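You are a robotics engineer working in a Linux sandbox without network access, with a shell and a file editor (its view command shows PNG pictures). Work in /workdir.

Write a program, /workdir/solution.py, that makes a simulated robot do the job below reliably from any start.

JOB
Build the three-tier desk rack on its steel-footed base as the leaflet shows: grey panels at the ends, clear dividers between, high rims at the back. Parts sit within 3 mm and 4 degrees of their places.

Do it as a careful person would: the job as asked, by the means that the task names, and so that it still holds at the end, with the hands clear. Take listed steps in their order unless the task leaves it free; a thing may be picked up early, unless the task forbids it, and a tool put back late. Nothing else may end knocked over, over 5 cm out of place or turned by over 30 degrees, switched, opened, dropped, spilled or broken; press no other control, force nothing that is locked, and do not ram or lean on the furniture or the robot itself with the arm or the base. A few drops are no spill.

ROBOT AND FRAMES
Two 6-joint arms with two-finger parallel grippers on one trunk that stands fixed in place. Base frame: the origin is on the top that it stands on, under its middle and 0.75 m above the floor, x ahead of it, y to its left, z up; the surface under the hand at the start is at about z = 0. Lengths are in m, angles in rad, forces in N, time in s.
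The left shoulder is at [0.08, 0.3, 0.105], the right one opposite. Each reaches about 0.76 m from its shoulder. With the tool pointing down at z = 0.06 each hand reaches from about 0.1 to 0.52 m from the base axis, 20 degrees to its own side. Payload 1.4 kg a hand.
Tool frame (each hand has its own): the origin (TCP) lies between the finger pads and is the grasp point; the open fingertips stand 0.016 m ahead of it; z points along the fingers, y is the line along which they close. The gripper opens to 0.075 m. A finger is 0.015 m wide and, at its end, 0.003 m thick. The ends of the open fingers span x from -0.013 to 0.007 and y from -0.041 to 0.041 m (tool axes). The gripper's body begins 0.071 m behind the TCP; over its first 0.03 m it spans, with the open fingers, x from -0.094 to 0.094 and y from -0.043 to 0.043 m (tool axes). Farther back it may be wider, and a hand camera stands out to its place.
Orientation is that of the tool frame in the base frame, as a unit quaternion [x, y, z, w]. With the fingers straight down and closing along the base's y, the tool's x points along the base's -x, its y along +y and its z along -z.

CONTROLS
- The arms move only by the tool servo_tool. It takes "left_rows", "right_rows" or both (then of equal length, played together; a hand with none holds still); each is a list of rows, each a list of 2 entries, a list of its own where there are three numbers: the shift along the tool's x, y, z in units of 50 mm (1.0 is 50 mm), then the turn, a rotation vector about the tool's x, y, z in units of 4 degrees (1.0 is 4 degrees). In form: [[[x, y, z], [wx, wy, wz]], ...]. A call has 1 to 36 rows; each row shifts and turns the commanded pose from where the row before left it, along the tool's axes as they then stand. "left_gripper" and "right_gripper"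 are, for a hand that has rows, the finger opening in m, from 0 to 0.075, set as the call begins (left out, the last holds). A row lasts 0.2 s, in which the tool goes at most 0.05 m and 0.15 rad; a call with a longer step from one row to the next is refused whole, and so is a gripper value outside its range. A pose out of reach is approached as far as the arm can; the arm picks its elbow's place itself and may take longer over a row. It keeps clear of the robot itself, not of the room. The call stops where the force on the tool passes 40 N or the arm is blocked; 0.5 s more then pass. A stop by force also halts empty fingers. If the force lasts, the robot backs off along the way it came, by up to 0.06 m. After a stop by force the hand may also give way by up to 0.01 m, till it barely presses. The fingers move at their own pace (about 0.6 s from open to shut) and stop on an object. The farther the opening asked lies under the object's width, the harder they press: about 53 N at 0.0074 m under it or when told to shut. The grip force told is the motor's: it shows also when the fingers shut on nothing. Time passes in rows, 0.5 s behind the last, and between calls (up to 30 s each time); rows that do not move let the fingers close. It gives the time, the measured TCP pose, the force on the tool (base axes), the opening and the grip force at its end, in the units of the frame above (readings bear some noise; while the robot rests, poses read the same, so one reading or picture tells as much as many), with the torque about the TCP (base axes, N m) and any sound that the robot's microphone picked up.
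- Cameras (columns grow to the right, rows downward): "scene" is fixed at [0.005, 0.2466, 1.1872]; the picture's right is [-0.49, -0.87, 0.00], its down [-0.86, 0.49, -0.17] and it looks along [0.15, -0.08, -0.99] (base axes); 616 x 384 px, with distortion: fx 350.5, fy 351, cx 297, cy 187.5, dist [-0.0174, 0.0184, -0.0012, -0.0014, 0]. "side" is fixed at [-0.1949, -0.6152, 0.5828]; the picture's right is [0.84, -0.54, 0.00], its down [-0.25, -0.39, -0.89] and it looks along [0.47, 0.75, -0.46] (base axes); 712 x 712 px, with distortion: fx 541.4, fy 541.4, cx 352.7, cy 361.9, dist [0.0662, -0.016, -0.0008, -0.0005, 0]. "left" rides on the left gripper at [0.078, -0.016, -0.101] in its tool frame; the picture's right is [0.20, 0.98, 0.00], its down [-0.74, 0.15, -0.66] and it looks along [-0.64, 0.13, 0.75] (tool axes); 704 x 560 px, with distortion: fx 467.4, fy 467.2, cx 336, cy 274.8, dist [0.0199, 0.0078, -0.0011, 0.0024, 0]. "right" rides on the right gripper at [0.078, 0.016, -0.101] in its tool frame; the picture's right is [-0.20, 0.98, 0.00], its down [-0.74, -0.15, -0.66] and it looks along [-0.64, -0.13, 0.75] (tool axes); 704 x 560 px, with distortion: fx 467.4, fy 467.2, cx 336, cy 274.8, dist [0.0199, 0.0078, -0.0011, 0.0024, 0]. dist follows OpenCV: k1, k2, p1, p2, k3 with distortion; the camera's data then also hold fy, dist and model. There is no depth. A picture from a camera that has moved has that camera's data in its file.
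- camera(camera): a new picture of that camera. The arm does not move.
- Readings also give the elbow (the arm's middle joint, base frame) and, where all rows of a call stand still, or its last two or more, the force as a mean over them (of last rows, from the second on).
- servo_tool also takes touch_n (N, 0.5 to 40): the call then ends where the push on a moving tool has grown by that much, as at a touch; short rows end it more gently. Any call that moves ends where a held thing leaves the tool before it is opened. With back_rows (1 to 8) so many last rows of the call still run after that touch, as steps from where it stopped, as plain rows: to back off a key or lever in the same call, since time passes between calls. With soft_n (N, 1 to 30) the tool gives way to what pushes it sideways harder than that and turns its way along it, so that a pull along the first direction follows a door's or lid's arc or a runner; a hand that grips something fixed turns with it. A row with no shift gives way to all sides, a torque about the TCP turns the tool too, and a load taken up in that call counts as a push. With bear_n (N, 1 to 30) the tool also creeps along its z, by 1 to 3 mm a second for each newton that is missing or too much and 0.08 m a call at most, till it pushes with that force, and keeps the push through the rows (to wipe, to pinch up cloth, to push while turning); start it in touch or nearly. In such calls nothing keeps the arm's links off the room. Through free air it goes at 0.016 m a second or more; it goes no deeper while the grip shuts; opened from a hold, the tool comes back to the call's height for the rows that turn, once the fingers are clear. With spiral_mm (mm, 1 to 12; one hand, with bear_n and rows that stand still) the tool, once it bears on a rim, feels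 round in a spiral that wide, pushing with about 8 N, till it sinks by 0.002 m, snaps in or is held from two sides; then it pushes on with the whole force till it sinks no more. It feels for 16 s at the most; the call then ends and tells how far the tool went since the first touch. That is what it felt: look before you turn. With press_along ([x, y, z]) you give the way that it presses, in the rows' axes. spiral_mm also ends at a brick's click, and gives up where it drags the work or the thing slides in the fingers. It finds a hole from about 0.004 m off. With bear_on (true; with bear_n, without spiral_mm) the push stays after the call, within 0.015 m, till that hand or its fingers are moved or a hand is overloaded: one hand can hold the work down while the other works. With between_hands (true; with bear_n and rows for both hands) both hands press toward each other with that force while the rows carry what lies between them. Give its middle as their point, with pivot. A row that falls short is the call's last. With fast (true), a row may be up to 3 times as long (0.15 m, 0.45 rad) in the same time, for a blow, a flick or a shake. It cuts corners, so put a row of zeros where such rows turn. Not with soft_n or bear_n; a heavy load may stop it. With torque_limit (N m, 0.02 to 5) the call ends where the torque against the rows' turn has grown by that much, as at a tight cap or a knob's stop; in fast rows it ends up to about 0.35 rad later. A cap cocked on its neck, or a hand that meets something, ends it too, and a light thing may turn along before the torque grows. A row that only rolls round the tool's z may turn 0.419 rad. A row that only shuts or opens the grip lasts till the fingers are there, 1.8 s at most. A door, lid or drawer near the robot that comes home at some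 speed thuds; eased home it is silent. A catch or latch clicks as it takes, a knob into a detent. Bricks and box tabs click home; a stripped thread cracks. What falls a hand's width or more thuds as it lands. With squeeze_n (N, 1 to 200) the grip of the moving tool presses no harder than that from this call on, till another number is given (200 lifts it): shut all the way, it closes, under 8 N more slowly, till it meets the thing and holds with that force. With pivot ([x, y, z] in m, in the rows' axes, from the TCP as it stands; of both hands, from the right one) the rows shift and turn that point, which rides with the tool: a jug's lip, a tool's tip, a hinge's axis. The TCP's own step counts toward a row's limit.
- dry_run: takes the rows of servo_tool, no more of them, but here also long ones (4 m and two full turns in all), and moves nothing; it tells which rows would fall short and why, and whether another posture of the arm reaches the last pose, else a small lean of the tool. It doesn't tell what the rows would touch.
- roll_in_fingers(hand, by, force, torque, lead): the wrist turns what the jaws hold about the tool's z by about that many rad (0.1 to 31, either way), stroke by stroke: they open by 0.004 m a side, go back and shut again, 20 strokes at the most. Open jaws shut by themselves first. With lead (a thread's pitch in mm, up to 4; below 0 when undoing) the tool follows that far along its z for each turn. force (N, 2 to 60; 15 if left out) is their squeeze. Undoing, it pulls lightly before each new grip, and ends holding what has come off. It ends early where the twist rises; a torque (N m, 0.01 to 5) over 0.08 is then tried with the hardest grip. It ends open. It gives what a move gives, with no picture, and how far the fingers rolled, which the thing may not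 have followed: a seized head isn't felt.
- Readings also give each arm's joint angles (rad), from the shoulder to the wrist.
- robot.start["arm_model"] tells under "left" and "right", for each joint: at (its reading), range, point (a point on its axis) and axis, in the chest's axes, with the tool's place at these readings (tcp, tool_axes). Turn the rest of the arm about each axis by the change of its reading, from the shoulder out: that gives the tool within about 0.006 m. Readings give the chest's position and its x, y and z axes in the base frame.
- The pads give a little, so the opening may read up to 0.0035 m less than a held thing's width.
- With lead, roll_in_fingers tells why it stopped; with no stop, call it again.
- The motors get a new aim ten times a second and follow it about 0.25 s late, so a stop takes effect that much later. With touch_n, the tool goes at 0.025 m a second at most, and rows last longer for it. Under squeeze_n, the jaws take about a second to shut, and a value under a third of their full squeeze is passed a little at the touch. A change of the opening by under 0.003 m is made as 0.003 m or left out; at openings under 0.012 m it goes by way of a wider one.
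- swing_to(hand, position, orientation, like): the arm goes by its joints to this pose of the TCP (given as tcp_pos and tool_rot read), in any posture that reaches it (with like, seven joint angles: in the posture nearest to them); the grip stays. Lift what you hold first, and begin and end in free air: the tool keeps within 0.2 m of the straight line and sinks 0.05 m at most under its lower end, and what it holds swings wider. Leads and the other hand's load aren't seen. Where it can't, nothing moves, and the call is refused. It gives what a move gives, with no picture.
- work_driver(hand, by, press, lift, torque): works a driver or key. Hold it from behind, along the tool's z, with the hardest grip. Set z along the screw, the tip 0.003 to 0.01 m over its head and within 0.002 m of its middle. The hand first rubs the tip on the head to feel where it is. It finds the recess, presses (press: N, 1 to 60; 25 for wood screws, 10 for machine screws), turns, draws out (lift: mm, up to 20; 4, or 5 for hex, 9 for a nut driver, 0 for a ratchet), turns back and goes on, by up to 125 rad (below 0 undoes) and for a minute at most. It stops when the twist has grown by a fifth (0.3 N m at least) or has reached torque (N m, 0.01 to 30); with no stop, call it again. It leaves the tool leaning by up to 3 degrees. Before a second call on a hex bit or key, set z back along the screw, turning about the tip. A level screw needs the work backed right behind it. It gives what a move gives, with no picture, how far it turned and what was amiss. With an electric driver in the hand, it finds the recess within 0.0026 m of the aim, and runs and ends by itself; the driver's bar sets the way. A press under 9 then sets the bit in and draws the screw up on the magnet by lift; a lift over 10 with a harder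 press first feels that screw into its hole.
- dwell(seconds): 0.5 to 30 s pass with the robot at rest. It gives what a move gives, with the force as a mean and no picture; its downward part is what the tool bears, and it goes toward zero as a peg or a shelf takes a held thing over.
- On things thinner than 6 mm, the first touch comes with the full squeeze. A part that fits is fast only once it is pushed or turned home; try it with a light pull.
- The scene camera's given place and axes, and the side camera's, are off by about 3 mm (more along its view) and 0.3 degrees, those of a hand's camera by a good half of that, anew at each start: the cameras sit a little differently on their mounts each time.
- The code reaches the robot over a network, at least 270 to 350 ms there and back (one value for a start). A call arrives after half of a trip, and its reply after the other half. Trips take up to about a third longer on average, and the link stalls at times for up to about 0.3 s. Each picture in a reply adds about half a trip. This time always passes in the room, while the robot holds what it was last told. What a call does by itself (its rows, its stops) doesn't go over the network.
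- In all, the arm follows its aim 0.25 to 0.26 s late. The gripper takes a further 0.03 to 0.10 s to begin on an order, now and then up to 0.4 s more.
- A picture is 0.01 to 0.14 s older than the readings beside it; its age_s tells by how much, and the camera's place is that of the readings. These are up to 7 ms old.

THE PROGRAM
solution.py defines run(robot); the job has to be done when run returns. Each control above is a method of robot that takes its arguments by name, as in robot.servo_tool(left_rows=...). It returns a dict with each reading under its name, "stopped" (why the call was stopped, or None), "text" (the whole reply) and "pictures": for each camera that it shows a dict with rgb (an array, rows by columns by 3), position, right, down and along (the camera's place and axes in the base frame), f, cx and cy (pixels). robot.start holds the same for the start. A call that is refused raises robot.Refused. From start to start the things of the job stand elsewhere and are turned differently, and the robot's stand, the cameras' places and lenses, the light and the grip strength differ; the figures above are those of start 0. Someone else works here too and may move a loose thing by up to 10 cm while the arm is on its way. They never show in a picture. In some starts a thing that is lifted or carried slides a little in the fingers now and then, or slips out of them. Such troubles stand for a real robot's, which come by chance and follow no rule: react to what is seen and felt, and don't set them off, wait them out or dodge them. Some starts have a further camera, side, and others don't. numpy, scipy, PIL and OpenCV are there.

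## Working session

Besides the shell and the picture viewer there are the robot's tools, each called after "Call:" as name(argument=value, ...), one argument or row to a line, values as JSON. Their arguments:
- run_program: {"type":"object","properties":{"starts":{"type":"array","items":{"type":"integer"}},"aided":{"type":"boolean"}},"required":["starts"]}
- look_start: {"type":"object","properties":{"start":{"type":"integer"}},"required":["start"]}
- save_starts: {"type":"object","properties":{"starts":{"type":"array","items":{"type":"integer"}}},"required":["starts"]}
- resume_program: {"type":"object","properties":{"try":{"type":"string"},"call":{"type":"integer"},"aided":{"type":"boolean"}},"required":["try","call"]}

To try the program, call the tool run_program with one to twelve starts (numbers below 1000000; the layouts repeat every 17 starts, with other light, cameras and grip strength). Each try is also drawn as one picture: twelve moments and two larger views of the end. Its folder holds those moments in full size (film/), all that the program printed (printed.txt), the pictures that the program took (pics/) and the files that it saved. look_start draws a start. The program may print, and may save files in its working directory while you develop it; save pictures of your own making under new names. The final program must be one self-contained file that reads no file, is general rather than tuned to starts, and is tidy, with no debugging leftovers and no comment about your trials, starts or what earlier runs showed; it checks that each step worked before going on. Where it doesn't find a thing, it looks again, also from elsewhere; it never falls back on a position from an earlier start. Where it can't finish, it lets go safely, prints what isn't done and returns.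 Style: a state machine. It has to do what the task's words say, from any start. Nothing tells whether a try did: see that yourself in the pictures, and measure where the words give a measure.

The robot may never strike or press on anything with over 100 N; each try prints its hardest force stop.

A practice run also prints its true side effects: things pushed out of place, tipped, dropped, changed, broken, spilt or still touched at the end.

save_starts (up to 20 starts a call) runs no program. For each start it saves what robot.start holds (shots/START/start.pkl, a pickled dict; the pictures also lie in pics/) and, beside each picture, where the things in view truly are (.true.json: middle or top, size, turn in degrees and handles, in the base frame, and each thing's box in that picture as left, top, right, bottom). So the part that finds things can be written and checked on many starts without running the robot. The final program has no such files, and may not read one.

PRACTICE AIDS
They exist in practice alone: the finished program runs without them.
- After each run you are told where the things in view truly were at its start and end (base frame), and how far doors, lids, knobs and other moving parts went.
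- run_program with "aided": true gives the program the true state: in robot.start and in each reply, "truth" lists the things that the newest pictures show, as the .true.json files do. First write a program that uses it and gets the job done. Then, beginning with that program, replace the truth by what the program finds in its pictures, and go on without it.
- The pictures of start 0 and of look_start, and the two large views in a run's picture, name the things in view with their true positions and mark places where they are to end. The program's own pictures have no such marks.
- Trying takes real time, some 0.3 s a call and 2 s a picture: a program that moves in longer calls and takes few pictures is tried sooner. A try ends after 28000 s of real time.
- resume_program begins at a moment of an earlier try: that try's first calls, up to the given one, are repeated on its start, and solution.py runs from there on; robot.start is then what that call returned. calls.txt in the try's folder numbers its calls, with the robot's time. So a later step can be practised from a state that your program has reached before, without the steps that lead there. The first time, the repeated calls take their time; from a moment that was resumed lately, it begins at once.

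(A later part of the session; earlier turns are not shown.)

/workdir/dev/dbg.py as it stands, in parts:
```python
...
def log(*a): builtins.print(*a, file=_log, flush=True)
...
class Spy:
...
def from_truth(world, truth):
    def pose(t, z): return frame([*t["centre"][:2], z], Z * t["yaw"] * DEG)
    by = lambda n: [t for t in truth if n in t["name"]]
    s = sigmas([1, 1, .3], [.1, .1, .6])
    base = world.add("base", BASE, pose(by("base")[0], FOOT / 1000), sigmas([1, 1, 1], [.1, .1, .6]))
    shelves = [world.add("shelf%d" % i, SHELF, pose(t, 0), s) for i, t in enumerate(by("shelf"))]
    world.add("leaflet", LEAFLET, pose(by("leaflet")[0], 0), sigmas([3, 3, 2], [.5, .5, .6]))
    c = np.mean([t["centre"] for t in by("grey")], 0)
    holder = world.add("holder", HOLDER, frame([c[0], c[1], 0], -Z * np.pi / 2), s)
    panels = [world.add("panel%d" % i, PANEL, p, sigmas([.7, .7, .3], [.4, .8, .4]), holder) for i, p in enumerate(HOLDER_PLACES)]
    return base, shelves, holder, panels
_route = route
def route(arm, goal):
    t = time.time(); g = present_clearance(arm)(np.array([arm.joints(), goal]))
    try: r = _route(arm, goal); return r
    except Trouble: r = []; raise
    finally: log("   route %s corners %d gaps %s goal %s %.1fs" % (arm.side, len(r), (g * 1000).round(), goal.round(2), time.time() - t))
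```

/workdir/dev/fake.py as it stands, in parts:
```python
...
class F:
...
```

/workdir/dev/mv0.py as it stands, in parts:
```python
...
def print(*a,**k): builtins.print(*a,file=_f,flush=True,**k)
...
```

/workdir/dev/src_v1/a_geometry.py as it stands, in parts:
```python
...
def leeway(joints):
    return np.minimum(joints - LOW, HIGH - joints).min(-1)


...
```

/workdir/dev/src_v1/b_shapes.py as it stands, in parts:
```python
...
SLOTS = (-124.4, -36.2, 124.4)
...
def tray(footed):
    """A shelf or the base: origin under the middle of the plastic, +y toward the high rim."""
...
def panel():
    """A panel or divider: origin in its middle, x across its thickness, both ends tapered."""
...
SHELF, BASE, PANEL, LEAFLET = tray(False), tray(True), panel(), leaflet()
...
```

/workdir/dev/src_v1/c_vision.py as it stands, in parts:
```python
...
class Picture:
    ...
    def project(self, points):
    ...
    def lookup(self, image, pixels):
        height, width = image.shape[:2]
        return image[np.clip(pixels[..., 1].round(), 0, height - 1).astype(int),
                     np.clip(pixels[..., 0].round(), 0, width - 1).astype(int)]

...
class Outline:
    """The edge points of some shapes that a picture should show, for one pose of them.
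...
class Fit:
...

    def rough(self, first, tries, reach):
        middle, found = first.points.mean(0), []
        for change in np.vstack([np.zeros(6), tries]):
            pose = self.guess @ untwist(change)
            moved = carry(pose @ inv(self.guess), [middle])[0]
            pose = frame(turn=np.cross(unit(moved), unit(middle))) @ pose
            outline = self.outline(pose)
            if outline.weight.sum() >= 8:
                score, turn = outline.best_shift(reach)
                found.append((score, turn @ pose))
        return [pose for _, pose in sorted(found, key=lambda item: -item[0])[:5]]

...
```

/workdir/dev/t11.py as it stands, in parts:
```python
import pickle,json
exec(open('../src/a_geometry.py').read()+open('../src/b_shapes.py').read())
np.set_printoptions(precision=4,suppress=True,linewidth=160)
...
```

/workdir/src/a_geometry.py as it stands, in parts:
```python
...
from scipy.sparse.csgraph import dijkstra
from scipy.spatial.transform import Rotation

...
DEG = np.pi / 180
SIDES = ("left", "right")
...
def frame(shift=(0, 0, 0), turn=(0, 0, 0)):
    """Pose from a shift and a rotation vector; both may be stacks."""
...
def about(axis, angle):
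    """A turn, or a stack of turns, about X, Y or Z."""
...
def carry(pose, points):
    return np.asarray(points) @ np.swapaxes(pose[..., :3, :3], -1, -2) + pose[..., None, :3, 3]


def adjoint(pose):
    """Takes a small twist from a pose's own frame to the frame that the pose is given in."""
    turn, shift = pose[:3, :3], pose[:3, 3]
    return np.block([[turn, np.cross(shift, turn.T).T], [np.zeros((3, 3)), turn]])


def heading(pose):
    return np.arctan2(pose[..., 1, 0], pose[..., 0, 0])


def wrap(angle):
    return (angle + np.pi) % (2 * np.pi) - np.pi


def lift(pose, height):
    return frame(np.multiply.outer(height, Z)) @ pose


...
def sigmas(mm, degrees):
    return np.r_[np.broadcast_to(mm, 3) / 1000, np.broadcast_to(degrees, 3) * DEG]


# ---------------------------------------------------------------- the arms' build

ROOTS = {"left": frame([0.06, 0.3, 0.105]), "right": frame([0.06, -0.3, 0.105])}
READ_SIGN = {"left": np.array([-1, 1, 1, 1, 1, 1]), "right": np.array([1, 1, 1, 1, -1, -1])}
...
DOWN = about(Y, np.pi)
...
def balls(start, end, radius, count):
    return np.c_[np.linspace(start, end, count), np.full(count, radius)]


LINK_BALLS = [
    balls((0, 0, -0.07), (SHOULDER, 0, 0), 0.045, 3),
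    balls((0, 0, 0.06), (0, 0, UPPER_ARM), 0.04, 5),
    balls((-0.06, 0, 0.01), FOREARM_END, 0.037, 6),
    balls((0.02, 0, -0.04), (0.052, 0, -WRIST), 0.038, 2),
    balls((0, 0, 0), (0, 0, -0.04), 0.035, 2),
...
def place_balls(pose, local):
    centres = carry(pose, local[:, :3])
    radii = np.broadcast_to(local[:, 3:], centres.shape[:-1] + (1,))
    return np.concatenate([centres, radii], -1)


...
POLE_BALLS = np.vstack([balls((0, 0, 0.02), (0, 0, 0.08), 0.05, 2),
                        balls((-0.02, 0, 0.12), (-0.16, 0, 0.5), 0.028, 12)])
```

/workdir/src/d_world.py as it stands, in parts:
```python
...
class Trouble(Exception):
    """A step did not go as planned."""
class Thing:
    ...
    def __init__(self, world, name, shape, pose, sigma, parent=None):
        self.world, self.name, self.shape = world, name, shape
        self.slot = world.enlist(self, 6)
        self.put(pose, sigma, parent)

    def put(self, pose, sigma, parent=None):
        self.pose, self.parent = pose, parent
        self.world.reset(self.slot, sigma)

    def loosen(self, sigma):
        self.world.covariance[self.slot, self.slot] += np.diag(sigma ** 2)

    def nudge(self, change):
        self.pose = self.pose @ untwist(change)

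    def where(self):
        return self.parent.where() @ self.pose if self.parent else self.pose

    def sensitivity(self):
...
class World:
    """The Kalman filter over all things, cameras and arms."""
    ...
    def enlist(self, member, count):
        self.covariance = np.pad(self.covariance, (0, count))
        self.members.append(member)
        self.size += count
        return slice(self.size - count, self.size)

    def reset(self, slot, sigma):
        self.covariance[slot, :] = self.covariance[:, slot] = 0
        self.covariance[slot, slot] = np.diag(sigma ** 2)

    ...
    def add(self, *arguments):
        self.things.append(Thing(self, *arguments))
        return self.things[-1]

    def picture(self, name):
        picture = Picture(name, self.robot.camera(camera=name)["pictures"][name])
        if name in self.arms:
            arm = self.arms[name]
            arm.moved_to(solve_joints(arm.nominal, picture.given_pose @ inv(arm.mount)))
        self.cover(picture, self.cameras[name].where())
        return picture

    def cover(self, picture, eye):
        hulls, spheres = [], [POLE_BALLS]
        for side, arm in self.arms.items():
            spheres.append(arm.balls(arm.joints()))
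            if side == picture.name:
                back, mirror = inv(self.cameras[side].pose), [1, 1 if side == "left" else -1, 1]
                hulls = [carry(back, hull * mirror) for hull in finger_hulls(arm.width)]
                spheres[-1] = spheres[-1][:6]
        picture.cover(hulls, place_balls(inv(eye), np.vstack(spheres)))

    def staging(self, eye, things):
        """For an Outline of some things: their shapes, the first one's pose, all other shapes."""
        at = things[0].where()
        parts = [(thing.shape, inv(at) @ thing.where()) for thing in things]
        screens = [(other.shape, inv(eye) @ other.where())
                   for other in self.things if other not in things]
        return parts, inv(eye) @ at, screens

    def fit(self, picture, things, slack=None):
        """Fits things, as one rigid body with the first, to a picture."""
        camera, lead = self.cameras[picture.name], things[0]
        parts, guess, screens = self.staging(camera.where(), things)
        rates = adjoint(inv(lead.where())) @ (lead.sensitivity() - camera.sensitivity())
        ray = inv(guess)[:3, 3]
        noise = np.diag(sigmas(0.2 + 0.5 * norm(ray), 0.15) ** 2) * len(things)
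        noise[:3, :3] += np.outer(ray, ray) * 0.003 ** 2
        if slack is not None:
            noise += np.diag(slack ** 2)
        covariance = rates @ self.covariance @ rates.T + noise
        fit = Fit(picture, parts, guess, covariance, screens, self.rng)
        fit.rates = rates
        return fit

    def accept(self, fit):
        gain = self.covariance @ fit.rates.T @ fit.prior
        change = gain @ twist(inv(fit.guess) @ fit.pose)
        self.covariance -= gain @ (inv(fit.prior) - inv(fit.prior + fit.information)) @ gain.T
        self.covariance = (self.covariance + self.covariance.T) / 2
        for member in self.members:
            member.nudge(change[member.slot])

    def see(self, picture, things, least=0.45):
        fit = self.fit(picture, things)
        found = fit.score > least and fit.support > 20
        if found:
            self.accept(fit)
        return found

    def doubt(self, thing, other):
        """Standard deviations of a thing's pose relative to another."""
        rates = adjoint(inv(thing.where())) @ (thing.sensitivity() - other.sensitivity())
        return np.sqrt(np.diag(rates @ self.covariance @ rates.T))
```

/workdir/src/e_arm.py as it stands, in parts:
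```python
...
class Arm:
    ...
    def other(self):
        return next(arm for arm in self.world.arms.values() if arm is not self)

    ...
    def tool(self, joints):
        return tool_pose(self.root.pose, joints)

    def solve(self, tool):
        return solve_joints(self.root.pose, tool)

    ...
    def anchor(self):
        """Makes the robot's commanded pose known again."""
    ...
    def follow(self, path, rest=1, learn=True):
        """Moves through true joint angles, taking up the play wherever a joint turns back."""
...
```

View /workdir/view/m.png

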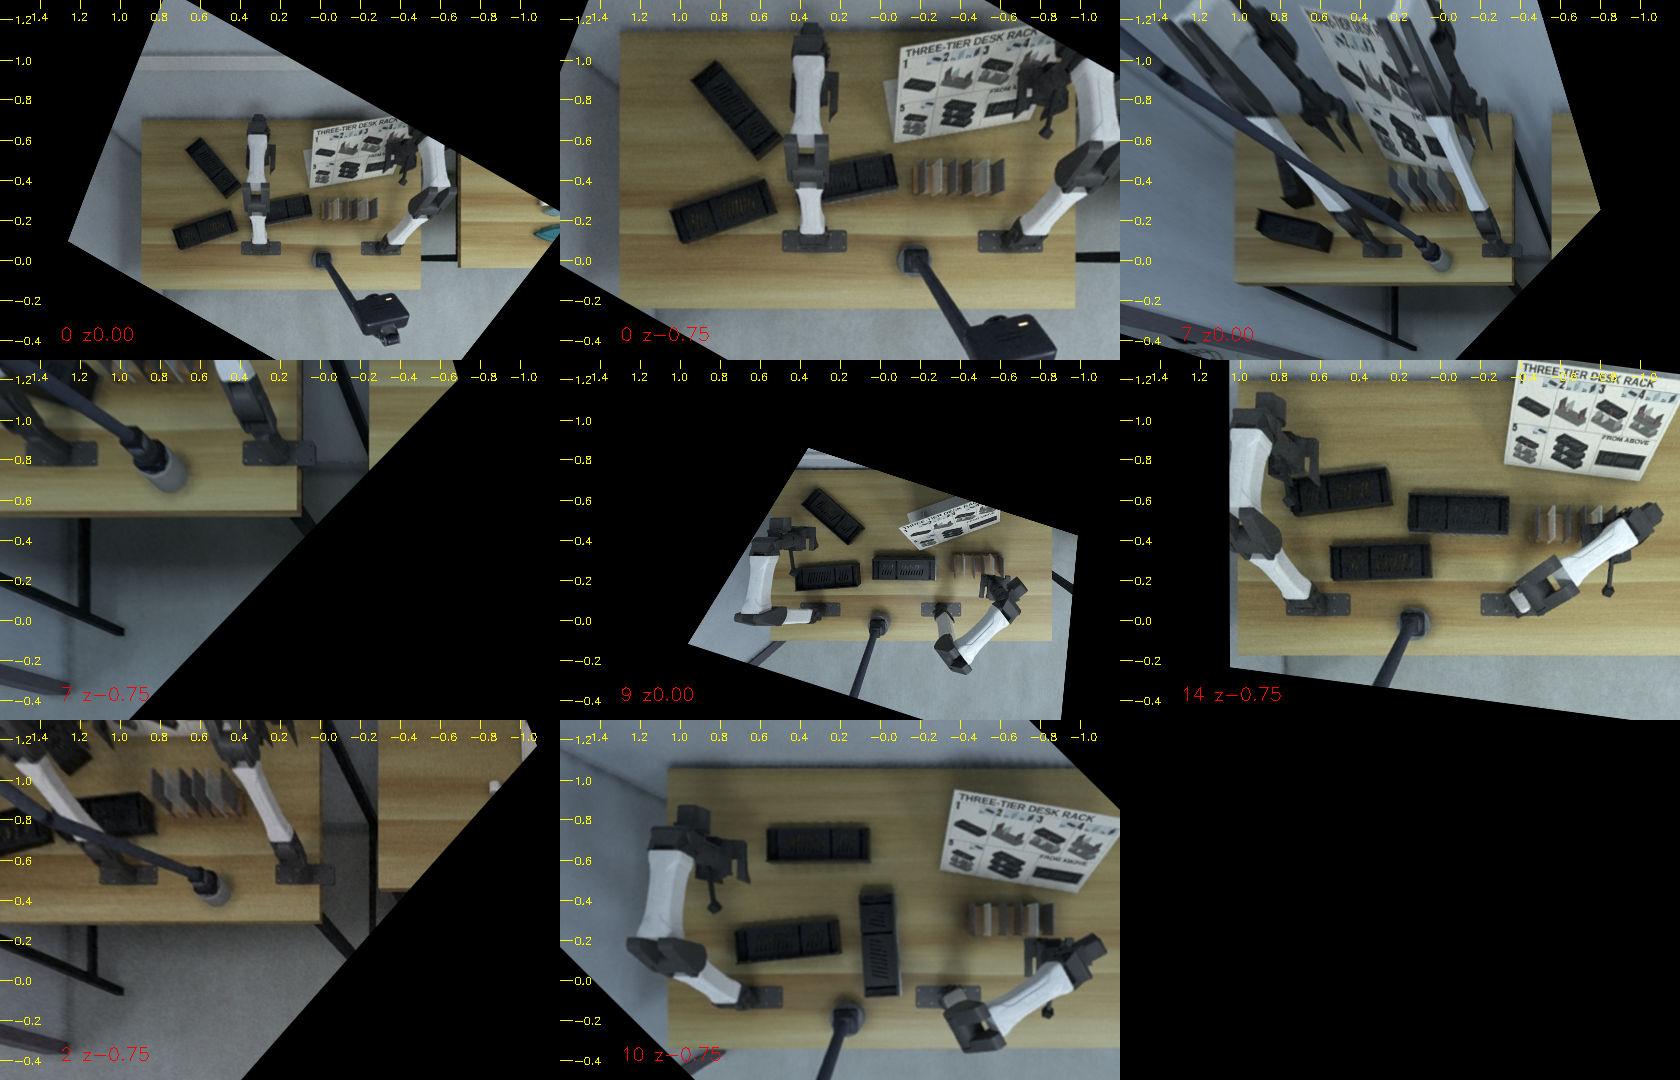

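```bash
cd /workdir && python - <<'E'
p='src/d_world.py'; s=open(p).read()
old=s[s.index("    def put(self, pose, sigma, parent=None):"):s.index("    def nudge(self, change):")]
new='''    def put(self, pose, sigma, parent=None):
        self.pose, self.parent = pose, parent
        self.world.reset(self.slot, sigma)

    def loosen(self, sigma, pivot=np.eye(4)):
        """Allows for an unseen motion, along and about the axes of a pivot in the thing's frame."""
        self.world.covariance[self.slot, self.slot] += spread_of(sigma, pivot)

    def corners(self):
        low, high = self.shape.boxes[:, 0].min(0), self.shape.boxes[:, 1].max(0)
        return np.array(list(itertools.product(*zip(low, high))))

'''
s=s.replace(old,new)
s=s.replace("noise += np.diag(slack ** 2)","noise += spread_of(*slack)")
old=s[s.index("    def see(self, picture, things"):s.index("    def doubt(self")]
new='''    def see(self, picture, things, slack=None):
        """Fits things and learns from it; with slack, (sigma, pivot), they may have shifted."""
        fit = self.fit(picture, things)
        if slack is not None:
            wide = self.fit(picture, things, slack)
            if wide.found() and wide.score > fit.score + 0.03:
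                things[0].loosen(*slack)
                fit = wide
        if fit.found():
            self.accept(fit)
        return fit.found()

'''
s=s.replace(old,new)
s=s.replace('''        self.slot = world.enlist(self, 6)
''','''        self.slot, self.grey = world.enlist(self, 6), None
''')
open(p,'w').write(s)
p='src/c_vision.py'; s=open(p).read()
s=s.replace('''    def rough(self, first''','''    def found(self):
        return self.score > 0.45 and self.support > 20

    def rough(self, first''')
open(p,'w').write(s)
p='src/a_geometry.py'; s=open(p).read()
s=s.replace('''

# ---------------------------------------------------------------- the arms' build''','''

def spread_of(sigma, pivot=np.eye(4)):
    return adjoint(pivot) * sigma ** 2 @ adjoint(pivot).T


# ---------------------------------------------------------------- the arms' build''')
open(p,'w').write(s)
p='src/b_shapes.py'; s=open(p).read()
s=s.rstrip('\n')+'''
SEATS = [frame([slot / 1000, 0, 0.061]) for slot in SLOTS]
NEXT_TIER = frame([0, 0, 0.1])
'''
open(p,'w').write(s)
E
cat > src/f_route.py <<'E'


# ---------------------------------------------------------------- keeping clear

MARGIN = 0.025
JOINT_COST = np.array([1.5, 1.5, 1.2, 0.8, 0.8, 0.6])
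TRAY_BALLS = np.vstack([balls((-0.14, y, z), (0.14, y, z), 0.013, 14) for y, z in
                        ((-0.041, 0.013), (0, 0.013), (0.041, 0.013), (0.041, 0.037))])
LOAD_BALLS = {
    PANEL: np.vstack([balls((0, -0.042, z), (0, 0.042, z), 0.005, 7) for z in (-0.045, 0, 0.045)]
                     + [balls((0, y, -0.03), (0, y, 0.03), 0.005, 5) for y in (-0.042, 0.042)]),
    SHELF: TRAY_BALLS,
    BASE: TRAY_BALLS * [1.03, 1.1, 1.2, 1] - [0, 0, 0.01, 0],
}
FOOT_PLATES = np.array([[(0.02, y - 0.105, 0), (0.1, y + 0.105, 0.008)] for y in (-0.3, 0.3)])
LOOKOUT = np.array([0, -0.6, 1.65, 1.35, -0.2, 1.7])
MIRROR = {"left": np.ones(6), "right": np.array([-1, 1, 1, 1, -1, -1])}


def ball_gaps(first, second):
    first, second = np.float32(first), np.float32(second)
    apart = first[..., :, None, :3] - second[..., None, :, :3]
    apart = np.sqrt(np.einsum("...i,...i", apart, apart))
    return (apart - first[..., :, None, 3] - second[..., None, :, 3]).min((-1, -2))


def box_gaps(spheres, solids):
    """Least gap between each set of balls and solids, given as (boxes, pose)."""
    gap = np.ones(spheres.shape[:-2])
    centres, radii = np.float32(spheres[..., :3]), np.float32(spheres[..., 3])
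    for boxes, pose in solids:
        local = carry(np.float32(inv(pose)), centres)
        for low, high in np.float32(boxes):
            out = np.maximum(np.maximum(low - local, local - high), 0)
            gap = np.minimum(gap, (np.sqrt(np.einsum("...i,...i", out, out)) - radii).min(-1))
    return gap


def table_points(world):
    """Points that surely lie over the table: the arms' feet and the corners of the things."""
    corners = [carry(thing.where(), thing.corners()) for thing in world.things]
    return np.vstack(corners + [FOOT_PLATES.reshape(-1, 3) * [1, 0.85, 1]])[:, :2]


def surroundings(world, without=()):
    """Solids to keep clear of: the things, the arms' feet, and walls round the work area."""
    across = table_points(world)[:, 1]
    walls = np.array([[(0.7, -2, -1), (2, 2, 2)], [(-2, max(0.66, across.max() + 0.15), -1), (2, 2, 2)],
                      [(-2, -2, -1), (2, min(-0.66, across.min() - 0.15), 2)]])
    return [(np.r_[walls, FOOT_PLATES], np.eye(4))] + [
        (thing.shape.boxes + 0.008 * (thing.shape is LEAFLET) * np.array([[-1], [1]]), thing.where())
        for thing in world.things if thing not in without]


def clearance(arm, joints, solids, opening, load=None, others=POLE_BALLS[:6]):
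    """Least gap from an arm and its load, (shape, pose in the hand), to anything else."""
    spheres = arm.balls(joints, opening)
    trunk, count = spheres[..., :8, :], sum(len(link) for link in LINK_BALLS)
    hand = spheres[..., count - 6:, :]
    if load:
        held = place_balls(arm.tool(joints) @ load[1], LOAD_BALLS[load[0]])
        hand, spheres = np.concatenate([hand, held], -2), np.concatenate([spheres, held], -2)
    free = spheres[..., 3:, :]
    return np.min([box_gaps(free, solids), (hand[..., 2] - hand[..., 3]).min(-1),
                   ball_gaps(hand[..., ::2, :], trunk), ball_gaps(free[..., ::2, :], others)], 0)


def coarse_balls(arm, joints):
    spheres = arm.balls(joints)
    return np.vstack([spheres[:20], spheres[20::3] + [0, 0, 0, 0.006]])


def present_clearance(arm):
    """A function that gives an arm's clearance among things as they stand now."""
    solids = surroundings(arm.world, [arm.load])
    others = np.vstack([POLE_BALLS, coarse_balls(arm.other, arm.other.joints())])
    load = arm.load and (arm.load.shape, arm.load.pose)
    return lambda joints: clearance(arm, joints, solids, max(arm.width, arm.opening), load, others)


def stopovers(arm, start, goal, rise, tilt, count=400):
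    """Random joint angles near the way between two postures, up to so much higher."""
    rng = arm.world.rng
    share = np.clip(rng.uniform(-0.5, 1.5, (count, 1)), 0, 1)
    joints = start + (goal - start) * share
    if tilt > 0.5:
        joints += rng.normal(0, tilt / 2, (count, 6)) * rng.random((count, 1))
    tools = arm.tool(joints)
    size = rng.random((count, 1)) ** 2 * (0.3 + rise * 3)
    turn = size * rng.normal(0, [tilt, tilt, 1], (count, 3))
    shift = size * rng.normal(0, [0.16, 0.16, 0], (count, 3)) + rise * rng.random((count, 1)) * Z
    moved = frame(turn=turn) @ tools
    moved[:, :3, 3] = tools[:, :3, 3] + shift
    return arm.solve(moved)


def route(arm, start, goal, gaps, low=False):
    """Corners of a clear way through joint space, from a roadmap that is checked as needed."""
    ends = np.array([start, goal])
    end_gaps, end_points = gaps(ends), arm.tool(ends)[:, :3, 3]

    def clear(joints, margin):
        away = norm(arm.tool(joints)[:, None, :3, 3] - end_points, axis=-1)
        return gaps(joints) > np.minimum(margin, (end_gaps - 0.003 + 0.15 * away).min(1))

    def passable(i, j):
        count = int(norm((nodes[i] - nodes[j]) * JOINT_COST) / 0.04) + 3
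        return clear(np.linspace(nodes[i], nodes[j], count), margin).all()

    stages = [(0.12, 0.4, MARGIN), (0.2, 0.8, MARGIN), (0.2, 0.8, 0.6 * MARGIN)]
    for rise, tilt, margin in [(0.01, 0, 0.012), (0.06, 0.1, 0.015)] * low + stages:
        nodes = ends
        if passable(0, 1):
            return ends
        nodes = stopovers(arm, start, goal, rise, tilt)
        nodes = nodes[arm.leeway(nodes) > 0.04]
        nodes = np.vstack([ends, nodes[clear(nodes, margin + 0.002)][:130]])
        cost = norm((nodes[:, None] - nodes) * JOINT_COST, axis=-1) ** 1.3 + 0.15
        cost[0, 1] = cost[1, 0] = 0
        checked = set()
        for _ in range(120):
            total, before = dijkstra(cost, indices=0, return_predecessors=True)
            if np.isinf(total[1]):
                break
            chain = [1]
            while chain[0] != 0:
                chain.insert(0, before[chain[0]])
            for i, j in zip(chain, chain[1:]):
                if (i, j) not in checked and not passable(i, j):
                    cost[i, j] = cost[j, i] = 0
                    break
                checked.add((i, j))
            else:
                i = 0
                while i < len(chain) - 2:
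                    if passable(chain[i], chain[i + 2]):
                        del chain[i + 1]
                    else:
                        i += 1
                return nodes[chain]
    return None


def lookout(arm, pan):
    """A raised posture; the pan counts outward."""
    return (LOOKOUT + [pan, 0, 0, 0, 0, 0]) * MIRROR[arm.side]


def travel(arm, goal, make_room=True):
    """Moves an arm to true joint angles by a clear way; the other arm yields if it has to."""
    if arm.adrift:
        arm.anchor()
    low = arm.load is not None and arm.load.shape is BASE
    near = ball_gaps(coarse_balls(arm, goal), coarse_balls(arm.other, arm.other.joints())) < 0.04
    corners = None if near else route(arm, arm.joints(), goal, present_clearance(arm), low)
    if corners is None and make_room:
        travel(arm.other, lookout(arm.other, 0.5), False)
        corners = route(arm, arm.joints(), goal, present_clearance(arm), low)
    if corners is None:
        raise Trouble(f"no clear way for the {arm.side} arm")
    path = []
    for a, b in zip(corners, corners[1:]):
        count = int(abs((b - a) * JOINT_COST).max() / (0.08 if arm.load else 0.14)) + 2
        share = np.arange(1, count + 1)[:, None] / count
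        path += list(a + (b - a) * (share - 0.11 * np.sin(2 * np.pi * share)))
    arm.follow(path, rest=2)


# ---------------------------------------------------------------- where to look from

def blur_of(world, picture, eye, thing):
    """How far off a thing's corners might still be after a picture from that pose."""
    outline = Outline(picture, *world.staging(eye, [thing]))
    jacobian = outline.jacobian()
    covariance = inv(jacobian.T * outline.weight @ jacobian / 4 + np.diag(sigmas(4, 3) ** -2.0))
    rates = [adjoint(frame(-corner))[:3] for corner in thing.corners()]
    return np.sqrt(np.mean([np.trace(rate @ covariance @ rate.T) for rate in rates]))


def viewpoint(arm, things, avoid=None, count=12000):
    """Joint angles from which an arm's camera measures the things best, and their cost."""
    world, rng = arm.world, arm.world.rng
    points = np.vstack([carry(thing.where(), thing.corners()) for thing in things])
    aside = frame(turn=np.c_[rng.uniform(0.1, 0.35, count), rng.uniform(-0.2, 0.2, count),
                             np.zeros(count)])
    eyes = (frame(points.mean(0)) @ about(Z, rng.uniform(-np.pi, np.pi, count))
            @ about(X, -rng.uniform(95, 175, count) * DEG) @ about(Z, rng.normal(np.pi, 0.9, count))
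            @ frame(-np.outer(rng.uniform(0.22, 0.6, count), Z)) @ inv(aside))
    joints = arm.solve(eyes @ inv(arm.mount))
    lens, now = world.lenses[arm.side], arm.joints()
    world.cover(lens, world.cameras[arm.side].where(), alone=True)
    good = np.flatnonzero(arm.leeway(joints) > 0.1)
    seen = carry(inv(eyes[good]), points)
    inside = (lens.lookup(lens.robot_depth, lens.project(seen)) > 0.15).mean(1)
    effort = norm((joints[good] - now) * JOINT_COST, axis=1)
    good = good[np.argsort(seen[..., 2].mean(1) - inside + 0.04 * effort)[:300]]
    choices = np.vstack([now, joints[good]])
    choices = choices[present_clearance(arm)(choices) > MARGIN + 0.01]
    if avoid is not None:
        choices = choices[ball_gaps(arm.balls(choices)[:, ::2], avoid) > 2 * MARGIN]
    best = None, np.inf
    for choice in np.r_[choices[:8], choices[8::4][:14]]:
        eye = arm.tool(choice) @ arm.mount
        world.cover(lens, eye)
        cost = np.mean([blur_of(world, lens, eye, thing) for thing in things])
        cost *= 0.8 if (choice == now).all() else 1 + 0.06 * norm((choice - now) * JOINT_COST)
        best = min(best, (choice, cost), key=lambda item: item[1])
    return best
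E
rm src/f_plan.py
python - <<'E'
p='/workdir/src/d_world.py'; s=open(p).read()
s=s.replace("def cover(self, picture, eye):","def cover(self, picture, eye, alone=False):")
s=s.replace("        picture.cover(hulls, place_balls(inv(eye), np.vstack(spheres)))","        picture.cover(hulls, place_balls(inv(eye), np.vstack(spheres)[:0 if alone else None]))")
open(p,'w').write(s)
E
cat > src/g_plan.py <<'E'


# ---------------------------------------------------------------- choosing grips and places

def pinches(point, turn, leans):
    """Grips on an upright plate, from either side, with the fingers leaning in its plane."""
    return np.array([frame(point, (turn + flip) * Z) @ about(Y, -lean * DEG) @ DOWN
                     for lean in leans for flip in (0, np.pi)])


PANEL_GRIPS = pinches((0, 0, 0.025), np.pi / 2, range(-20, 61, 10))
RIM_GRIPS = pinches((0, 0.049, 0.0465), 0, (-20, -10, 0, 10, 20, 30, 36, 42))
GRIPS = {PANEL: PANEL_GRIPS, SHELF: RIM_GRIPS, BASE: RIM_GRIPS[:8]}
HALF_TURN = about(Z, np.pi)
OPENING = 0.028
HOVER = 0.036
AMPLE, ENOUGH = 0.3, 0.14


class Move:
    """One arm takes a thing by a grip and sets it at a place on a support (None: the table)."""

    def __init__(self, thing, arm, grip, place, support, quality):
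        self.thing, self.arm, self.grip = thing, arm, grip
        self.place, self.support, self.quality = place, support, quality

    def target(self):
        return self.support.where() @ self.place if self.support else self.place


def ease(arm, shape, poses, solids=None):
    """For each pose of a part and each grip: the leeway of the joints at it and over it, and
    with solids also the room for the arm, as a number on the same scale."""
    tools = poses[..., None, :, :] @ GRIPS[shape]
    joints, above = arm.solve(tools), arm.solve(lift(tools, HOVER))
    quality = np.minimum(np.minimum(arm.leeway(joints), arm.leeway(above)), AMPLE)
    if solids is not None:
        near = quality > 0
        gaps = np.minimum(clearance(arm, joints[near], solids, OPENING),
                          clearance(arm, above[near], solids, OPENING))
        quality[near] = np.minimum(quality[near], 35 * (gaps - 0.001))
    return quality - 0.03 * abs(np.arccos(-GRIPS[shape][:, 2, 2]))


def eases(world, shape, poses, solids=None):
    """The same for both arms, along the last but one axis."""
    quality = np.stack([ease(arm, shape, poses, solids) for arm in world.arms.values()], -2)
    if shape is PANEL:
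        quality = np.maximum(quality[..., ::2], quality[..., 1::2]).repeat(2, -1)
    return quality


def best(quality):
    return quality.max((-1, -2))


def pick_eases(world, thing):
    return eases(world, thing.shape, thing.where(), surroundings(world, [thing]))


def move_for(world, thing, quality, place, support=None):
    """The move with the best of the arms and grips."""
    side, index = np.unravel_index(quality.argmax(), quality.shape)
    move = Move(thing, world.arms[SIDES[side]], GRIPS[thing.shape][index], place, support,
                quality.max())
    if thing.shape is PANEL:
        solids, flips = surroundings(world, [thing]), [np.eye(4), HALF_TURN]
        pair = slice(index // 2 * 2, index // 2 * 2 + 2)
        at_pick, at_place = ease(move.arm, PANEL, np.array([thing.where(), move.target()]), solids)[:, pair]
        move.grip = PANEL_GRIPS[pair][at_pick.argmax()]
        move.place = place @ flips[at_pick.argmax() ^ at_place.argmax()]
    return move


def free_places(world, thing, count, around=None):
    """Random poses for a tray on the table, clear of everything else; and their gaps."""
    rng, points = world.rng, table_points(world)
    if around is None:
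        spots = np.c_[rng.uniform(points.min(0), points.max(0), (count, 2)),
                      rng.uniform(-np.pi, np.pi, count)]
    else:
        spots = np.c_[around[:, :2, 3], heading(around)][rng.integers(len(around), size=count)]
        spots += rng.normal(0, [0.015, 0.015, 0.12], (count, 3))
    height = np.full(count, -thing.corners()[0, 2])
    poses = frame(np.c_[spots[:, :2], height], np.outer(spots[:, 2], Z))
    hull = ConvexHull(points).equations
    outside = carry(poses, thing.corners()[::2])[..., :2] @ hull[:, :2].T + hull[:, 2]
    poses = poses[outside.max((1, 2)) < 0.01]
    spheres = place_balls(poses, LOAD_BALLS[BASE][:42:])
    trunks = np.vstack([POLE_BALLS[:1]] + [np.r_[root[:2, 3], 0.02, 0.065] for root in ROOTS.values()])
    gaps = np.minimum(box_gaps(spheres, surroundings(world, [thing])), ball_gaps(spheres, trunks))
    return poses[gaps > 0.016], gaps[gaps > 0.016]


def toil(thing, poses):
    """A small cost for taking a tray far, or turning it far."""
    now = thing.where()
    return (0.25 * norm(poses[:, :2, 3] - now[:2, 3], axis=1)
            + 0.015 * abs(wrap(heading(poses) - heading(now))))


def matching(quality, greys, ends):
    """Given quality[..., panel, seat]: the best worst case, and who goes where in it."""
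    worst, pairs = np.full(quality.shape[:-2], AMPLE), []
    for kind in (True, False):
        panels, seats = np.flatnonzero(np.equal(greys, kind)), np.flatnonzero(np.equal(ends, kind))
        orders = np.array(list(itertools.permutations(panels, len(seats))), int)
        if len(seats):
            chosen = quality[..., orders, seats]
            merit = chosen.min(-1) + 0.01 * chosen.mean(-1)
            worst = np.minimum(worst, merit.max(-1))
            pairs += list(zip(np.moveaxis(orders[merit.argmax(-1)], -1, 0), seats))
    return worst, pairs


def site_for_base(world, base, shelves, panels, least_gain):
    """A move that takes the base to where the arms reach the whole rack, or None if it stands well."""
    tiers = np.array([np.eye(4), NEXT_TIER, NEXT_TIER @ NEXT_TIER])
    seats = (tiers[:2, None] @ SEATS).reshape(6, 4, 4)
    panel_picks = np.array([pick_eases(world, panel) for panel in panels])
    shelf_picks = np.array([pick_eases(world, shelf) for shelf in shelves])
    base_pick, roots = pick_eases(world, base), np.array(list(ROOTS.values()))[:, :2, 3]

    def rate(poses, solids=None):
        at_seats = eases(world, PANEL, poses[:, None] @ seats, solids)
        quality, _ = matching(best(np.minimum(panel_picks[:, None], at_seats[:, None])),
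                              [panel.grey for panel in panels], [True, False, True] * 2)
        at_tiers = eases(world, SHELF, poses[:, None] @ tiers[1:], solids)
        merit = np.maximum(best(np.minimum(shelf_picks[:, None], at_tiers[:, None])),
                           best(at_tiers)[:, None] - 0.06)
        quality = np.minimum(quality, best(at_tiers).min(1))
        sight = norm(poses[:, None, :2, 3] - roots, axis=-1).max(1)
        return (quality + 0.35 * np.maximum(merit[:, 0, 0] + merit[:, 1, 1], merit[:, 0, 1] + merit[:, 1, 0])
                - 0.6 * np.maximum(sight - 0.55, 0))

    def rate_moved(poses, gaps, solids=None):
        reach = best(np.minimum(base_pick, eases(world, BASE, poses, solids)))
        return (rate(poses, solids) - toil(base, poses) - 2 * np.maximum(0.2 - reach, 0)
                - 3 * np.maximum(0.035 - gaps, 0))

    poses, gaps = (found[:2500] for found in free_places(world, base, 25000))
    for keep in (60, 40):
        leaders = np.argsort(-rate_moved(poses, gaps))[:keep]
        more, more_gaps = free_places(world, base, 900, poses[leaders])
        poses, gaps = np.r_[poses[leaders], more], np.r_[gaps[leaders], more_gaps]
    leaders = np.argsort(-rate_moved(poses, gaps))[:360:6]
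    solids = surroundings(world, [base])
    merits = rate_moved(poses[leaders], gaps[leaders], solids)
    if merits.max() < rate(base.where()[None], solids)[0] + least_gain:
        return None
    place = poses[leaders[merits.argmax()]]
    return move_for(world, base, np.minimum(base_pick, eases(world, BASE, place, solids)), place)


def next_panel(world, panels, tray, free_seats, more_tiers):
    """The move for one of a tray's free seats that leaves good moves for all later ones."""
    seats = np.array([SEATS[i] for i in free_seats] + list(NEXT_TIER @ SEATS) * more_tiers)
    ends = [i != 1 for i in free_seats] + [True, False, True] * more_tiers
    picks = np.array([pick_eases(world, panel) for panel in panels])
    quality = np.minimum(picks[:, None], eases(world, PANEL, tray.where() @ seats, surroundings(world)))
    _, pairs = matching(best(quality), [panel.grey for panel in panels], ends)
    i, j = min((pair for pair in pairs if pair[1] < len(free_seats)),
               key=lambda pair: quality[pair].max())
    return move_for(world, panels[i], quality[i, j], seats[j], tray)


def next_shelf(world, shelves, tray):
    """The move that sets a shelf on the rack, or first somewhere better for taking it."""
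    tiers = np.array([NEXT_TIER, NEXT_TIER @ NEXT_TIER])[:len(shelves)]
    at_tiers = eases(world, SHELF, tray.where() @ tiers, surroundings(world))
    picks = np.array([pick_eases(world, shelf) for shelf in shelves])
    direct = best(np.minimum(picks[:, None], at_tiers))
    good = min(ENOUGH, best(at_tiers[0]) - 0.03)
    merit = (direct[:, 0] > good) + direct[:, 0] + (direct[::-1, -1] > good) * (len(shelves) - 1)
    i = merit.argmax()
    if direct[i, 0] > good:
        return move_for(world, shelves[i], np.minimum(picks[i], at_tiers[0]), NEXT_TIER, tray)
    poses, gaps = (found[:3000] for found in free_places(world, shelves[i], 20000))
    for solids in (None, surroundings(world, [shelves[i]])):
        there = eases(world, SHELF, poses, solids)
        first, second = np.minimum(picks[i], there), np.minimum(there, at_tiers[0])
        merit = (np.minimum(best(first), best(second)) - 0.4 * toil(shelves[i], poses)
                 - 3 * np.maximum(0.04 - gaps, 0))
        leaders = np.argsort(-merit)[:60]
        poses, gaps, first = poses[leaders], gaps[leaders], first[leaders]
    return move_for(world, shelves[i], first[0], poses[0])
E
sed -i 's/^from scipy.spatial.transform/from scipy.spatial import ConvexHull\nfrom scipy.spatial.transform/' src/a_geometry.py
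python - <<'E'
p='/workdir/dev/dbg.py'; s=open(p).read()
s=s[:s.index("_route = route")]+'''_route = route
def route(arm, start, goal, gaps, low=False):
    t = time.time(); r = _route(arm, start, goal, gaps, low)
    if r is None or len(r) > 2: log("   route %s corners %s gaps %s goal %s %.1fs" % (arm.side, None if r is None else len(r), (gaps(np.array([start, goal])) * 1000).round(), goal.round(2), time.time() - t))
    return r
'''
s=s.replace("    return base, shelves, holder, panels","    for i, p in enumerate(panels): p.grey = i not in (1, 4)\n    return base, shelves, holder, panels")
open(p,'w').write(s)
E
cd dev && ./build.sh dev/dbg.py && cat > t24.py <<'E'
from fake import *
for n in range(int(sys.argv[1]),17,2):
    spy=Spy(F(n));w=World(spy);base,shelves,holder,panels=from_truth(w,spy.truth);t=time.time()
    f=lambda T:'(%.2f %.2f %4.0f)'%(*T[:2,3],heading(T)/DEG)
    m=site_for_base(w,base,shelves,panels,.03);line='%2d %s'%(n,f(base.pose))
    if m: line+=' -> %s %s %.2f'%(f(m.place),m.arm.side[0],m.quality);base.pose=m.place
    line+=' %.0fs |'%(time.time()-t);tray=base
    for tier in (0,1):
        free=[0,1,2]
        while free:
            m=next_panel(w,panels,tray,free,1-tier);k=int(np.argmin(abs(np.array(SLOTS)/1000-m.place[0,3])));free.remove(k);panels.remove(m.thing);m.thing.put(m.place,sigmas(1,1),tray)
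            line+=' %s%d %.2f'%(m.arm.side[0],np.round(np.degrees(np.arccos(-m.grip[2,2]))),m.quality)
        for _ in range(3):
            m=next_shelf(w,shelves,tray);m.thing.put(m.place,sigmas(1,1),m.support)
            line+=' [%s%d %.2f%s]'%(m.arm.side[0],np.round(np.degrees(np.arccos(-m.grip[2,2]))),m.quality,'' if m.support else ' stage')
            if m.support: tray=m.thing;shelves.remove(tray);break
    print(line,'%.0fs'%(time.time()-t),flush=True)
E
export OMP_NUM_THREADS=1 OPENBLAS_NUM_THREADS=1; (python t24.py 0 > o0.txt 2>&1 &  python t24.py 1 > o1.txt 2>&1; wait); cat o0.txt o1.txt | sort -n
```

```text
 0 (0.24 0.21  101) -> (0.20 0.13 -139) l 0.30 2s | r40 0.19 l20 0.27 r20 0.29 [l0 0.30 stage] [l0 0.30 stage] [l0 0.30 stage] l30 0.26 l30 0.28 r20 0.29 [l0 0.30 stage] [l0 0.30 stage] [l0 0.30 stage] 7s
 1 (0.21 0.11  -79) -> (0.24 0.02  -24) l 0.30 2s | r10 0.25 r20 0.27 r20 0.29 [l42 0.21 stage] [l20 0.21] r30 0.25 r30 0.26 r30 0.28 [l0 0.30 stage] [l42 0.26] 4s
 2 (0.23 0.36  -84) -> (0.33 0.29  140) l 0.30 2s | l20 0.27 l10 0.28 l20 0.29 [l30 0.28] l40 0.12 l60 0.16 l40 0.21 [l42 -0.36 stage] [l42 0.13] 3s
 3 (0.29 0.24  136) -> (0.21 0.14 -128) l 0.30 2s | r20 0.27 l20 0.27 l10 0.29 [l0 0.30 stage] [l0 0.30 stage] [l0 0.30 stage] l40 0.13 r20 0.27 l30 0.28 [l0 0.30 stage] [l0 0.30 stage] [l0 0.30 stage] 7s
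 4 (0.24 0.13  -70) -> (0.23 0.04  -30) l 0.30 2s | r10 0.23 r20 0.27 r20 0.27 [l30 0.28] r30 0.23 r30 0.26 r30 0.28 [l42 0.28] 3s
 5 (0.25 0.03   82) -> (0.22 0.01  -32) r 0.20 3s | r20 0.27 r10 0.28 r10 0.28 [l30 0.28] r40 0.28 r30 0.28 r30 0.28 [l0 0.30 stage] [l42 0.28] 4s
 6 (0.27 0.21  -92) -> (0.21 0.13 -136) l 0.30 2s | r40 0.19 l20 0.27 r20 0.29 [l0 0.30 stage] [l0 0.30 stage] [l0 0.30 stage] l30 0.26 l30 0.28 r20 0.29 [l0 0.30 stage] [l10 0.29 stage] [l10 0.29 stage] 7s
 7 (0.26 0.35   73) -> (0.31 0.30  140) l 0.23 3s | l20 0.27 l20 0.27 l20 0.27 [l30 0.28] l40 0.14 r60 0.15 l60 0.20 [l42 0.10] 3s
 8 (0.23 0.20   82) -> (0.23 0.09 -142) l 0.29 3s | r30 0.17 l20 0.27 r20 0.29 [l0 0.30 stage] [l0 0.30 stage] [l0 0.30 stage] l40 0.18 l40 0.28 r20 0.29 [l0 0.30 stage] [l0 0.30 stage] [l0 0.30 stage] 6s
 9 (0.27 -0.12  -91) -> (0.24 -0.04  -29) r 0.28 3s | r10 0.28 r10 0.28 r10 0.28 [l30 0.28] r40 0.28 r30 0.28 r30 0.28 [l10 0.24 stage] [l42 0.28] 3s
10 (0.22 -0.09 -177) -> (0.21 -0.12  -41) r 0.30 2s | r10 0.28 r10 0.28 r10 0.28 [l0 0.30 stage] [l30 0.28] r40 0.28 r40 0.28 r40 0.28 [r42 0.28 stage] [l42 0.24] 4s
11 (0.28 0.21 -147) -> (0.20 0.13 -122) l 0.30 2s | r30 0.26 l20 0.27 l10 0.29 [l0 0.30 stage] [l0 0.30 stage] [l0 0.30 stage] l40 0.12 l30 0.26 l30 0.28 [l0 0.30 stage] [l10 0.29 stage] [l20 0.29 stage] 6s
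12 (0.24 0.04   57) -> (0.28 0.01  144) l 0.29 3s | r20 0.27 r20 0.27 r20 0.29 [l30 0.28] r30 0.26 r30 0.26 r30 0.28 [l42 0.28] 4s
13 (0.20 0.16   83) -> (0.24 0.04  147) l 0.29 2s | r10 0.23 r20 0.27 r20 0.27 [l20 0.15] r30 0.23 r30 0.26 r30 0.28 [l10 0.27 stage] [l42 0.23] 4s
14 (0.33 -0.14  -92) -> (0.30 -0.17  169) r 0.29 2s | r20 0.27 r10 0.28 r10 0.28 [r30 0.28] r50 0.09 r40 0.12 r40 0.21 [l10 0.29 stage] [r42 0.13] 4s
15 (0.29 0.20 -104) -> (0.22 0.10 -139) l 0.30 3s | r40 0.19 l20 0.27 r20 0.29 [l20 0.11 stage] [l10 0.12 stage] [l20 0.22 stage] l30 0.26 l30 0.28 r20 0.29 [l10 0.23 stage] [l10 0.29 stage] [l0 0.29 stage] 7s
16 (0.35 0.32  -93) -> (0.17 -0.11  104) l 0.28 2s | r20 0.25 r20 0.27 r20 0.29 [l30 0.28] r20 -0.07 r50 0.08 r50 0.14 [l0 -9.50 stage] [l0 -9.50 stage] [l0 -9.50 stage] 4s
```

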